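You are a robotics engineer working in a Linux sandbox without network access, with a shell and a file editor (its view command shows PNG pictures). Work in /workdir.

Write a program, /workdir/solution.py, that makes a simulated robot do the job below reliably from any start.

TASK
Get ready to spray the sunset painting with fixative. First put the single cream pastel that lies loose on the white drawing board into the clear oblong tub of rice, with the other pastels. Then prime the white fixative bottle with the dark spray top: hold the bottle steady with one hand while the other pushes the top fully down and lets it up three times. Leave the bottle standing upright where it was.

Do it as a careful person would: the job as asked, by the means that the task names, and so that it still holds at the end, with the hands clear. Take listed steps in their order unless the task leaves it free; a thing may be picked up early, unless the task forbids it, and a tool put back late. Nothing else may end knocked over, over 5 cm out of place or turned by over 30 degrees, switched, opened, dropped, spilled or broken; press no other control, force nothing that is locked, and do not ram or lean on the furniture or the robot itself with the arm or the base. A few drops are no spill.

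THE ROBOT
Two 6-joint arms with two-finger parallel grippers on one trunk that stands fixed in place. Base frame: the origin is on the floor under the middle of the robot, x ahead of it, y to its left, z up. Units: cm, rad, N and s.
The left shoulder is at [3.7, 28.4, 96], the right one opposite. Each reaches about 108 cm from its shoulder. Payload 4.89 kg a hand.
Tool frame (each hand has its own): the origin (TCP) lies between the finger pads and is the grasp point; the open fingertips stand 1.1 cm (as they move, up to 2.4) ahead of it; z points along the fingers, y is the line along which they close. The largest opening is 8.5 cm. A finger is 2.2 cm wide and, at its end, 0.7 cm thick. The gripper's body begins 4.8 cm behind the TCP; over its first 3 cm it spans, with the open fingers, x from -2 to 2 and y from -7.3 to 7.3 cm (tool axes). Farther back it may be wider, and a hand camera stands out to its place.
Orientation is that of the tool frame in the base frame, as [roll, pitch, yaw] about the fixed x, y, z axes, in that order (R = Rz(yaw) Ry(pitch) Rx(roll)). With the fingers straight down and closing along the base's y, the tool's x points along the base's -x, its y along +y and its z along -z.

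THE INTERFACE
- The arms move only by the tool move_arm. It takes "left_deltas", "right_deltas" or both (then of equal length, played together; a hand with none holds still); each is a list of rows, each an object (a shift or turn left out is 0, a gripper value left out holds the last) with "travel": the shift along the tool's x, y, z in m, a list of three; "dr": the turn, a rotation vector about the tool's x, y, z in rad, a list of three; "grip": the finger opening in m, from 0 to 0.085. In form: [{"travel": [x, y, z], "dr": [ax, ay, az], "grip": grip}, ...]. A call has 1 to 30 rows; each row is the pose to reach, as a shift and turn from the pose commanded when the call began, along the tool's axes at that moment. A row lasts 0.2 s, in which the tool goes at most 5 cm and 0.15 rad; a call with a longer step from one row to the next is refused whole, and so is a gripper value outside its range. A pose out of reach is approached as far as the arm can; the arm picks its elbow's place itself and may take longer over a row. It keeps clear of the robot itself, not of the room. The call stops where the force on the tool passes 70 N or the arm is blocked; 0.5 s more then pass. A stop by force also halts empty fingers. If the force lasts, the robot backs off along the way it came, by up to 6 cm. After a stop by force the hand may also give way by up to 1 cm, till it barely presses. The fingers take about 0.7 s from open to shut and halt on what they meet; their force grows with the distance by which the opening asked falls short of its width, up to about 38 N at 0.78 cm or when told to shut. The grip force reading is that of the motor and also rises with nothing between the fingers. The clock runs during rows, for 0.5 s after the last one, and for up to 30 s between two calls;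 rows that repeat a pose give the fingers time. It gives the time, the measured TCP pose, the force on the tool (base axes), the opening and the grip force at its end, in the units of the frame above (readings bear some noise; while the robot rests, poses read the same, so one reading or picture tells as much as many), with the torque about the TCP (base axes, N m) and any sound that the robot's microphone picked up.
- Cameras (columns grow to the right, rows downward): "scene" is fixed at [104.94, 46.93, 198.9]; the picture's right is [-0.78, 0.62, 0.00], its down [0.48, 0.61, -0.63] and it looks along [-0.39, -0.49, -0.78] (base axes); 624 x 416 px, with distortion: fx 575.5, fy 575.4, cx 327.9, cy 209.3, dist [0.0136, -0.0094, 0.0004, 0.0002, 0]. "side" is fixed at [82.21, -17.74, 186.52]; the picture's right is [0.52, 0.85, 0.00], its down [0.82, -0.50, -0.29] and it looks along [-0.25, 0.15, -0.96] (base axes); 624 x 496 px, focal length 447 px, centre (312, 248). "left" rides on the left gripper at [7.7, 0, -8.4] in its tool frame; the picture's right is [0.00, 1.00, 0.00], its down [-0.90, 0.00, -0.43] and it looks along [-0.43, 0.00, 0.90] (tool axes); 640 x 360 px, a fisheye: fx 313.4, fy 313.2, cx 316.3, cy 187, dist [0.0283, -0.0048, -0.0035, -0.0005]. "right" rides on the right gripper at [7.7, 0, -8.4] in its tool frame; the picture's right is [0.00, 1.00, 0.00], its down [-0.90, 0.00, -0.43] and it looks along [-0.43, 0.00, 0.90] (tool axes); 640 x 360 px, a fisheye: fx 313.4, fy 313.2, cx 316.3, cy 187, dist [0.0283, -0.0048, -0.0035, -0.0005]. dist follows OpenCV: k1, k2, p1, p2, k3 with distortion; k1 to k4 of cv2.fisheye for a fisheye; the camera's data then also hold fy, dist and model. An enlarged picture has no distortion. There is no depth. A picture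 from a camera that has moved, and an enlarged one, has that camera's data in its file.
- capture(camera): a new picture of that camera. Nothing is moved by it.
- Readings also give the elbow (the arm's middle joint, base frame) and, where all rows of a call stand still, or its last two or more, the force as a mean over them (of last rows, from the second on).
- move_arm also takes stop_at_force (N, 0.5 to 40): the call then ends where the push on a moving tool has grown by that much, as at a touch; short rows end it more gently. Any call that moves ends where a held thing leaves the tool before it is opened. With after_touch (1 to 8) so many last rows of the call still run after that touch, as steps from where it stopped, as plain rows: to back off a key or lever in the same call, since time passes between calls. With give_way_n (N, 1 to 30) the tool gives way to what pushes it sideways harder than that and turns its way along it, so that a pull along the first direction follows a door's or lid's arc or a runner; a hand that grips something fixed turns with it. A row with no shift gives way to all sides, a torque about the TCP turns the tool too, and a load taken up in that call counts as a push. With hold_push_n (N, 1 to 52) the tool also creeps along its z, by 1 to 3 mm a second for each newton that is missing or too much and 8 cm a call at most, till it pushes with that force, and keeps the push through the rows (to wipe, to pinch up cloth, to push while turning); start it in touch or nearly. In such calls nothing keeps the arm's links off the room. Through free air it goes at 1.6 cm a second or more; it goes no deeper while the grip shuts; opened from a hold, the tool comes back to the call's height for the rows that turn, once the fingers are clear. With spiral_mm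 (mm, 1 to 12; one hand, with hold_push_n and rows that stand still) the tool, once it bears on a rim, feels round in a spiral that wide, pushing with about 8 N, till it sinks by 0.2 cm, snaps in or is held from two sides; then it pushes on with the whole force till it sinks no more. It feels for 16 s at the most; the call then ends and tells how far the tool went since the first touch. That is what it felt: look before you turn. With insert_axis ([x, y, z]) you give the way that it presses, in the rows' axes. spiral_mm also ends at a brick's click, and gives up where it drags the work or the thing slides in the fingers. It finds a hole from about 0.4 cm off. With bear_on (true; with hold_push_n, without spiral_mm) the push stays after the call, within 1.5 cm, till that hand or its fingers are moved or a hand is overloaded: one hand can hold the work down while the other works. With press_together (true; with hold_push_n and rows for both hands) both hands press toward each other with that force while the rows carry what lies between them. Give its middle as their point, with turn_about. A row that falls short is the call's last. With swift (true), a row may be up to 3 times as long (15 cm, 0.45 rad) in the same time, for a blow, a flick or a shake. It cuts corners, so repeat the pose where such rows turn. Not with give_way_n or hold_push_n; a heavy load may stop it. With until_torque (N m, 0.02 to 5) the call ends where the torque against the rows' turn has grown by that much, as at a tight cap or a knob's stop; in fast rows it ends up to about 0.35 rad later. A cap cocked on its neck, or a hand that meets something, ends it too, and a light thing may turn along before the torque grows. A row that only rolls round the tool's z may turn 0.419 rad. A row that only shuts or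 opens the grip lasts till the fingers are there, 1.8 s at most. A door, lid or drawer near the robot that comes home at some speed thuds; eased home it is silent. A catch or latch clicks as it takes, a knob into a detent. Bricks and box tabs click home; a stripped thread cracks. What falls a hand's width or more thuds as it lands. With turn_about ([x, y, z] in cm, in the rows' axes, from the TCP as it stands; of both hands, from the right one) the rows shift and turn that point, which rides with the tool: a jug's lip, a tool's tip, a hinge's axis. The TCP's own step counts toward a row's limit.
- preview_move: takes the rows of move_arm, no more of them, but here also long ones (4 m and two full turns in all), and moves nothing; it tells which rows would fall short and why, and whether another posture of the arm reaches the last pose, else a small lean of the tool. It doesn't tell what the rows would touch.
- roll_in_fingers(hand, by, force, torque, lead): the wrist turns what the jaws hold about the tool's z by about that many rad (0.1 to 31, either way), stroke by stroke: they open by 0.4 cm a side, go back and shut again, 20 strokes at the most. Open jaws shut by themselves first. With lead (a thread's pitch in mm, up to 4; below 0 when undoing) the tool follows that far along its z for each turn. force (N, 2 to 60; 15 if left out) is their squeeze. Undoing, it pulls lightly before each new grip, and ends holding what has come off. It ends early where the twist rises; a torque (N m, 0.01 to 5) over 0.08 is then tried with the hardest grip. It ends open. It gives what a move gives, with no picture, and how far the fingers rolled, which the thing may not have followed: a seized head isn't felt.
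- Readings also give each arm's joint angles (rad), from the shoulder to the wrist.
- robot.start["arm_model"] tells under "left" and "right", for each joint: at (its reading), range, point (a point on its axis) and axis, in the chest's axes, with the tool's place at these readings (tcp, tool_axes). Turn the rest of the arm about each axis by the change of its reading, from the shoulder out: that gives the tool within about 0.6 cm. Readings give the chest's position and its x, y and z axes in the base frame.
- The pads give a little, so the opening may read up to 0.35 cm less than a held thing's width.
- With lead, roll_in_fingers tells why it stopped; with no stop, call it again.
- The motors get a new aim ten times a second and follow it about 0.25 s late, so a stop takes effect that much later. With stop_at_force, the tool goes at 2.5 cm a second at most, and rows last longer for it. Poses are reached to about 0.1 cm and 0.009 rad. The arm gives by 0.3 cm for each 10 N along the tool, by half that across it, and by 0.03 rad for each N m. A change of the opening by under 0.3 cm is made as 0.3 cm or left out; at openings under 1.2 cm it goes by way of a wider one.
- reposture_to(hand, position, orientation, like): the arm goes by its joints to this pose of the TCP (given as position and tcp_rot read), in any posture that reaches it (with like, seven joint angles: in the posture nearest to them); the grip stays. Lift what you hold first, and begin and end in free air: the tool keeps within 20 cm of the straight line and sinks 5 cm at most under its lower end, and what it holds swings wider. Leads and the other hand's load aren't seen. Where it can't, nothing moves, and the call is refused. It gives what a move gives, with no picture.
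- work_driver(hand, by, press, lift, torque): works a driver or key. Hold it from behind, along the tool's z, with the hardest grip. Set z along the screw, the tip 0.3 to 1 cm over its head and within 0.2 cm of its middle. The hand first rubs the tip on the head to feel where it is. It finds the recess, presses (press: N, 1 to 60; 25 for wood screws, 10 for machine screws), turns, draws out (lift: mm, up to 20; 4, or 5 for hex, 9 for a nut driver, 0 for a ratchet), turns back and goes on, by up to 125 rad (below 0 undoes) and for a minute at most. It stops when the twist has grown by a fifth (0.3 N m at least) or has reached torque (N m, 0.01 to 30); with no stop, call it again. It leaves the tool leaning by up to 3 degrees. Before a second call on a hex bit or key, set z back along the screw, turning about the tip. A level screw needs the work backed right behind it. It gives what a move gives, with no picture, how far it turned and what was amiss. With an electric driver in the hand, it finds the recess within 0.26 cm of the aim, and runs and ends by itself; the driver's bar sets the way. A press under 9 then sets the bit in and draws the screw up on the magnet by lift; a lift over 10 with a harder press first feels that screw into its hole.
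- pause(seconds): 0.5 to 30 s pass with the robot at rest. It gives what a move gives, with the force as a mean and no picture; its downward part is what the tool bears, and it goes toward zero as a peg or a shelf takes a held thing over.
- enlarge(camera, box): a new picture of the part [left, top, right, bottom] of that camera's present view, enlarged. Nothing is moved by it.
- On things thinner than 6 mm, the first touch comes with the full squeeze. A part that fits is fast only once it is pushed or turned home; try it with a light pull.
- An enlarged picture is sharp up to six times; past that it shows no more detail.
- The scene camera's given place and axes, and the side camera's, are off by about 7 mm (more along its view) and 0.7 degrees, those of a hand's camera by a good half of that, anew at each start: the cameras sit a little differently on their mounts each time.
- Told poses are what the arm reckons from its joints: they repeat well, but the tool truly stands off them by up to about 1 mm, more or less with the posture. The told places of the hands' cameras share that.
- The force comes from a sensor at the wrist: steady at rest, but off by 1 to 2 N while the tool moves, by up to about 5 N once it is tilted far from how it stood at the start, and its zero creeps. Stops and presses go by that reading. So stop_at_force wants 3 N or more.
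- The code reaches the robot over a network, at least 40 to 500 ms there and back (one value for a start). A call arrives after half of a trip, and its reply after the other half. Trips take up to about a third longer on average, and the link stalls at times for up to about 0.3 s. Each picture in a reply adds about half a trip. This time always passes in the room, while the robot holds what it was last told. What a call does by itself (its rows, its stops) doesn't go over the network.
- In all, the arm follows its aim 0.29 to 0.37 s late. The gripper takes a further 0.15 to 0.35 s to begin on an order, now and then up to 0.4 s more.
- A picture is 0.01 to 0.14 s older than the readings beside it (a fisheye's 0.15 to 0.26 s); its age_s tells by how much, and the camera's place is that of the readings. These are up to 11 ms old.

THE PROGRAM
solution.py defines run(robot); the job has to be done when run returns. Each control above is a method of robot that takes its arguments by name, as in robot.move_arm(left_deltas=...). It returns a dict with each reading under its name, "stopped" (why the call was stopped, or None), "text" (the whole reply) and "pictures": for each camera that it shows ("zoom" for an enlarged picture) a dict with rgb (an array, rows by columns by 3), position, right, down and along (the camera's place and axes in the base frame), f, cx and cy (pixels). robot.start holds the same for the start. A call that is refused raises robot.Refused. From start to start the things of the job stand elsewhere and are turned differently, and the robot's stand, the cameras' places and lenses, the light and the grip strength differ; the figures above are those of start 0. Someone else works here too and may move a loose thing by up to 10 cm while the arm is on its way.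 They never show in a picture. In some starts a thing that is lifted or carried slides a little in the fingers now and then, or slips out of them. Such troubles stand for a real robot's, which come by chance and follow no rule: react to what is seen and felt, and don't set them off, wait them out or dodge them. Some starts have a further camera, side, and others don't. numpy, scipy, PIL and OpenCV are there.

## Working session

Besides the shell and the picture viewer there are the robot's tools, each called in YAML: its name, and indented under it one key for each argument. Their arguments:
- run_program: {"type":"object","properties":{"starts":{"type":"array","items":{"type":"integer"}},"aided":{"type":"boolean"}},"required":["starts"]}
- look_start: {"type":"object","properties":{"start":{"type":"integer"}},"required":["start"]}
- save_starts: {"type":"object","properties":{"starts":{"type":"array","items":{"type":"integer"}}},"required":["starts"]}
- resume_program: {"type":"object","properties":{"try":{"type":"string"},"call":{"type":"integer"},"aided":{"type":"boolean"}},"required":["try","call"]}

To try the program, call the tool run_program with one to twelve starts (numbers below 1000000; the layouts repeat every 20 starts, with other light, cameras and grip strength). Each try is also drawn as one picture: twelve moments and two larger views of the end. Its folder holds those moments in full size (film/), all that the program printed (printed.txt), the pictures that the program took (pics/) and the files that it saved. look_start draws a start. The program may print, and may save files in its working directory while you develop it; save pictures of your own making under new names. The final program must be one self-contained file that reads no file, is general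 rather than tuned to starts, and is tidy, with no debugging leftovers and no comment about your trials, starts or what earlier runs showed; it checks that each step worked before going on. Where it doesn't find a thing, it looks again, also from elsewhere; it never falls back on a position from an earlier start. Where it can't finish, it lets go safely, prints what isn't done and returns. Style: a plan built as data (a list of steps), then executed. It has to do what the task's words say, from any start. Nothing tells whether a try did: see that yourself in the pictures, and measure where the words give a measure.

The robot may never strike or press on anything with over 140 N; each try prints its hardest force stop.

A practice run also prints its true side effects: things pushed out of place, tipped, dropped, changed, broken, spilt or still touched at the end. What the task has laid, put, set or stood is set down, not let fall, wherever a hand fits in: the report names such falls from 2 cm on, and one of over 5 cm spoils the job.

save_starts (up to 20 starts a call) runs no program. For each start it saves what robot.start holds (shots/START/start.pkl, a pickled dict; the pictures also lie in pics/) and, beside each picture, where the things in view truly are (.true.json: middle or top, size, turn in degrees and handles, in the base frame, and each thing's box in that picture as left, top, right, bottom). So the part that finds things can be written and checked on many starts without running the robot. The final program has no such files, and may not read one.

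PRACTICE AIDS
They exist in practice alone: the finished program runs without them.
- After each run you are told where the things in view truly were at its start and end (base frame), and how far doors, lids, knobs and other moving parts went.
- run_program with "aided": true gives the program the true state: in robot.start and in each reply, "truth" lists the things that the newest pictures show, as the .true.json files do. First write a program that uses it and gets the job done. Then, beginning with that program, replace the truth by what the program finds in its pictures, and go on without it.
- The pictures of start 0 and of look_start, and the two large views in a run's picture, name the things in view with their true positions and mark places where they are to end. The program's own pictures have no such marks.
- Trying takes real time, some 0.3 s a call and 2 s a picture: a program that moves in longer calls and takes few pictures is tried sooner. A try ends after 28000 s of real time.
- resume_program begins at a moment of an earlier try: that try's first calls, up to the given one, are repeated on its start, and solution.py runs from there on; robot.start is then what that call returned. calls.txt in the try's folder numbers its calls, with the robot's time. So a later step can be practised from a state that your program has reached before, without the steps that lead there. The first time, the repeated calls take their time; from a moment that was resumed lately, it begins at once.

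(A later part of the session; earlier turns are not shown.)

```bash
cd /workdir && md5sum solution.py solution_v3.py && wc -l solution.py && python -c "import ast;ast.parse(open('solution.py').read());print('parses')" && grep -nE "open\(|truth|pickle|imwrite|\.save\(" solution.py; ls runs | tail -15
```

```text
d4bd87272a8b59156df5746c647b608f  solution.py
d4bd87272a8b59156df5746c647b608f  solution_v3.py
1263 solution.py
parses
026_start7724
026_start850209
026_start99002
027_start190079
027_start23458
027_start305514
027_start36104
027_start44450
027_start574067
027_start662197
027_start70772
027_start827382
027_start8835
027_start918231
027_start9985
```

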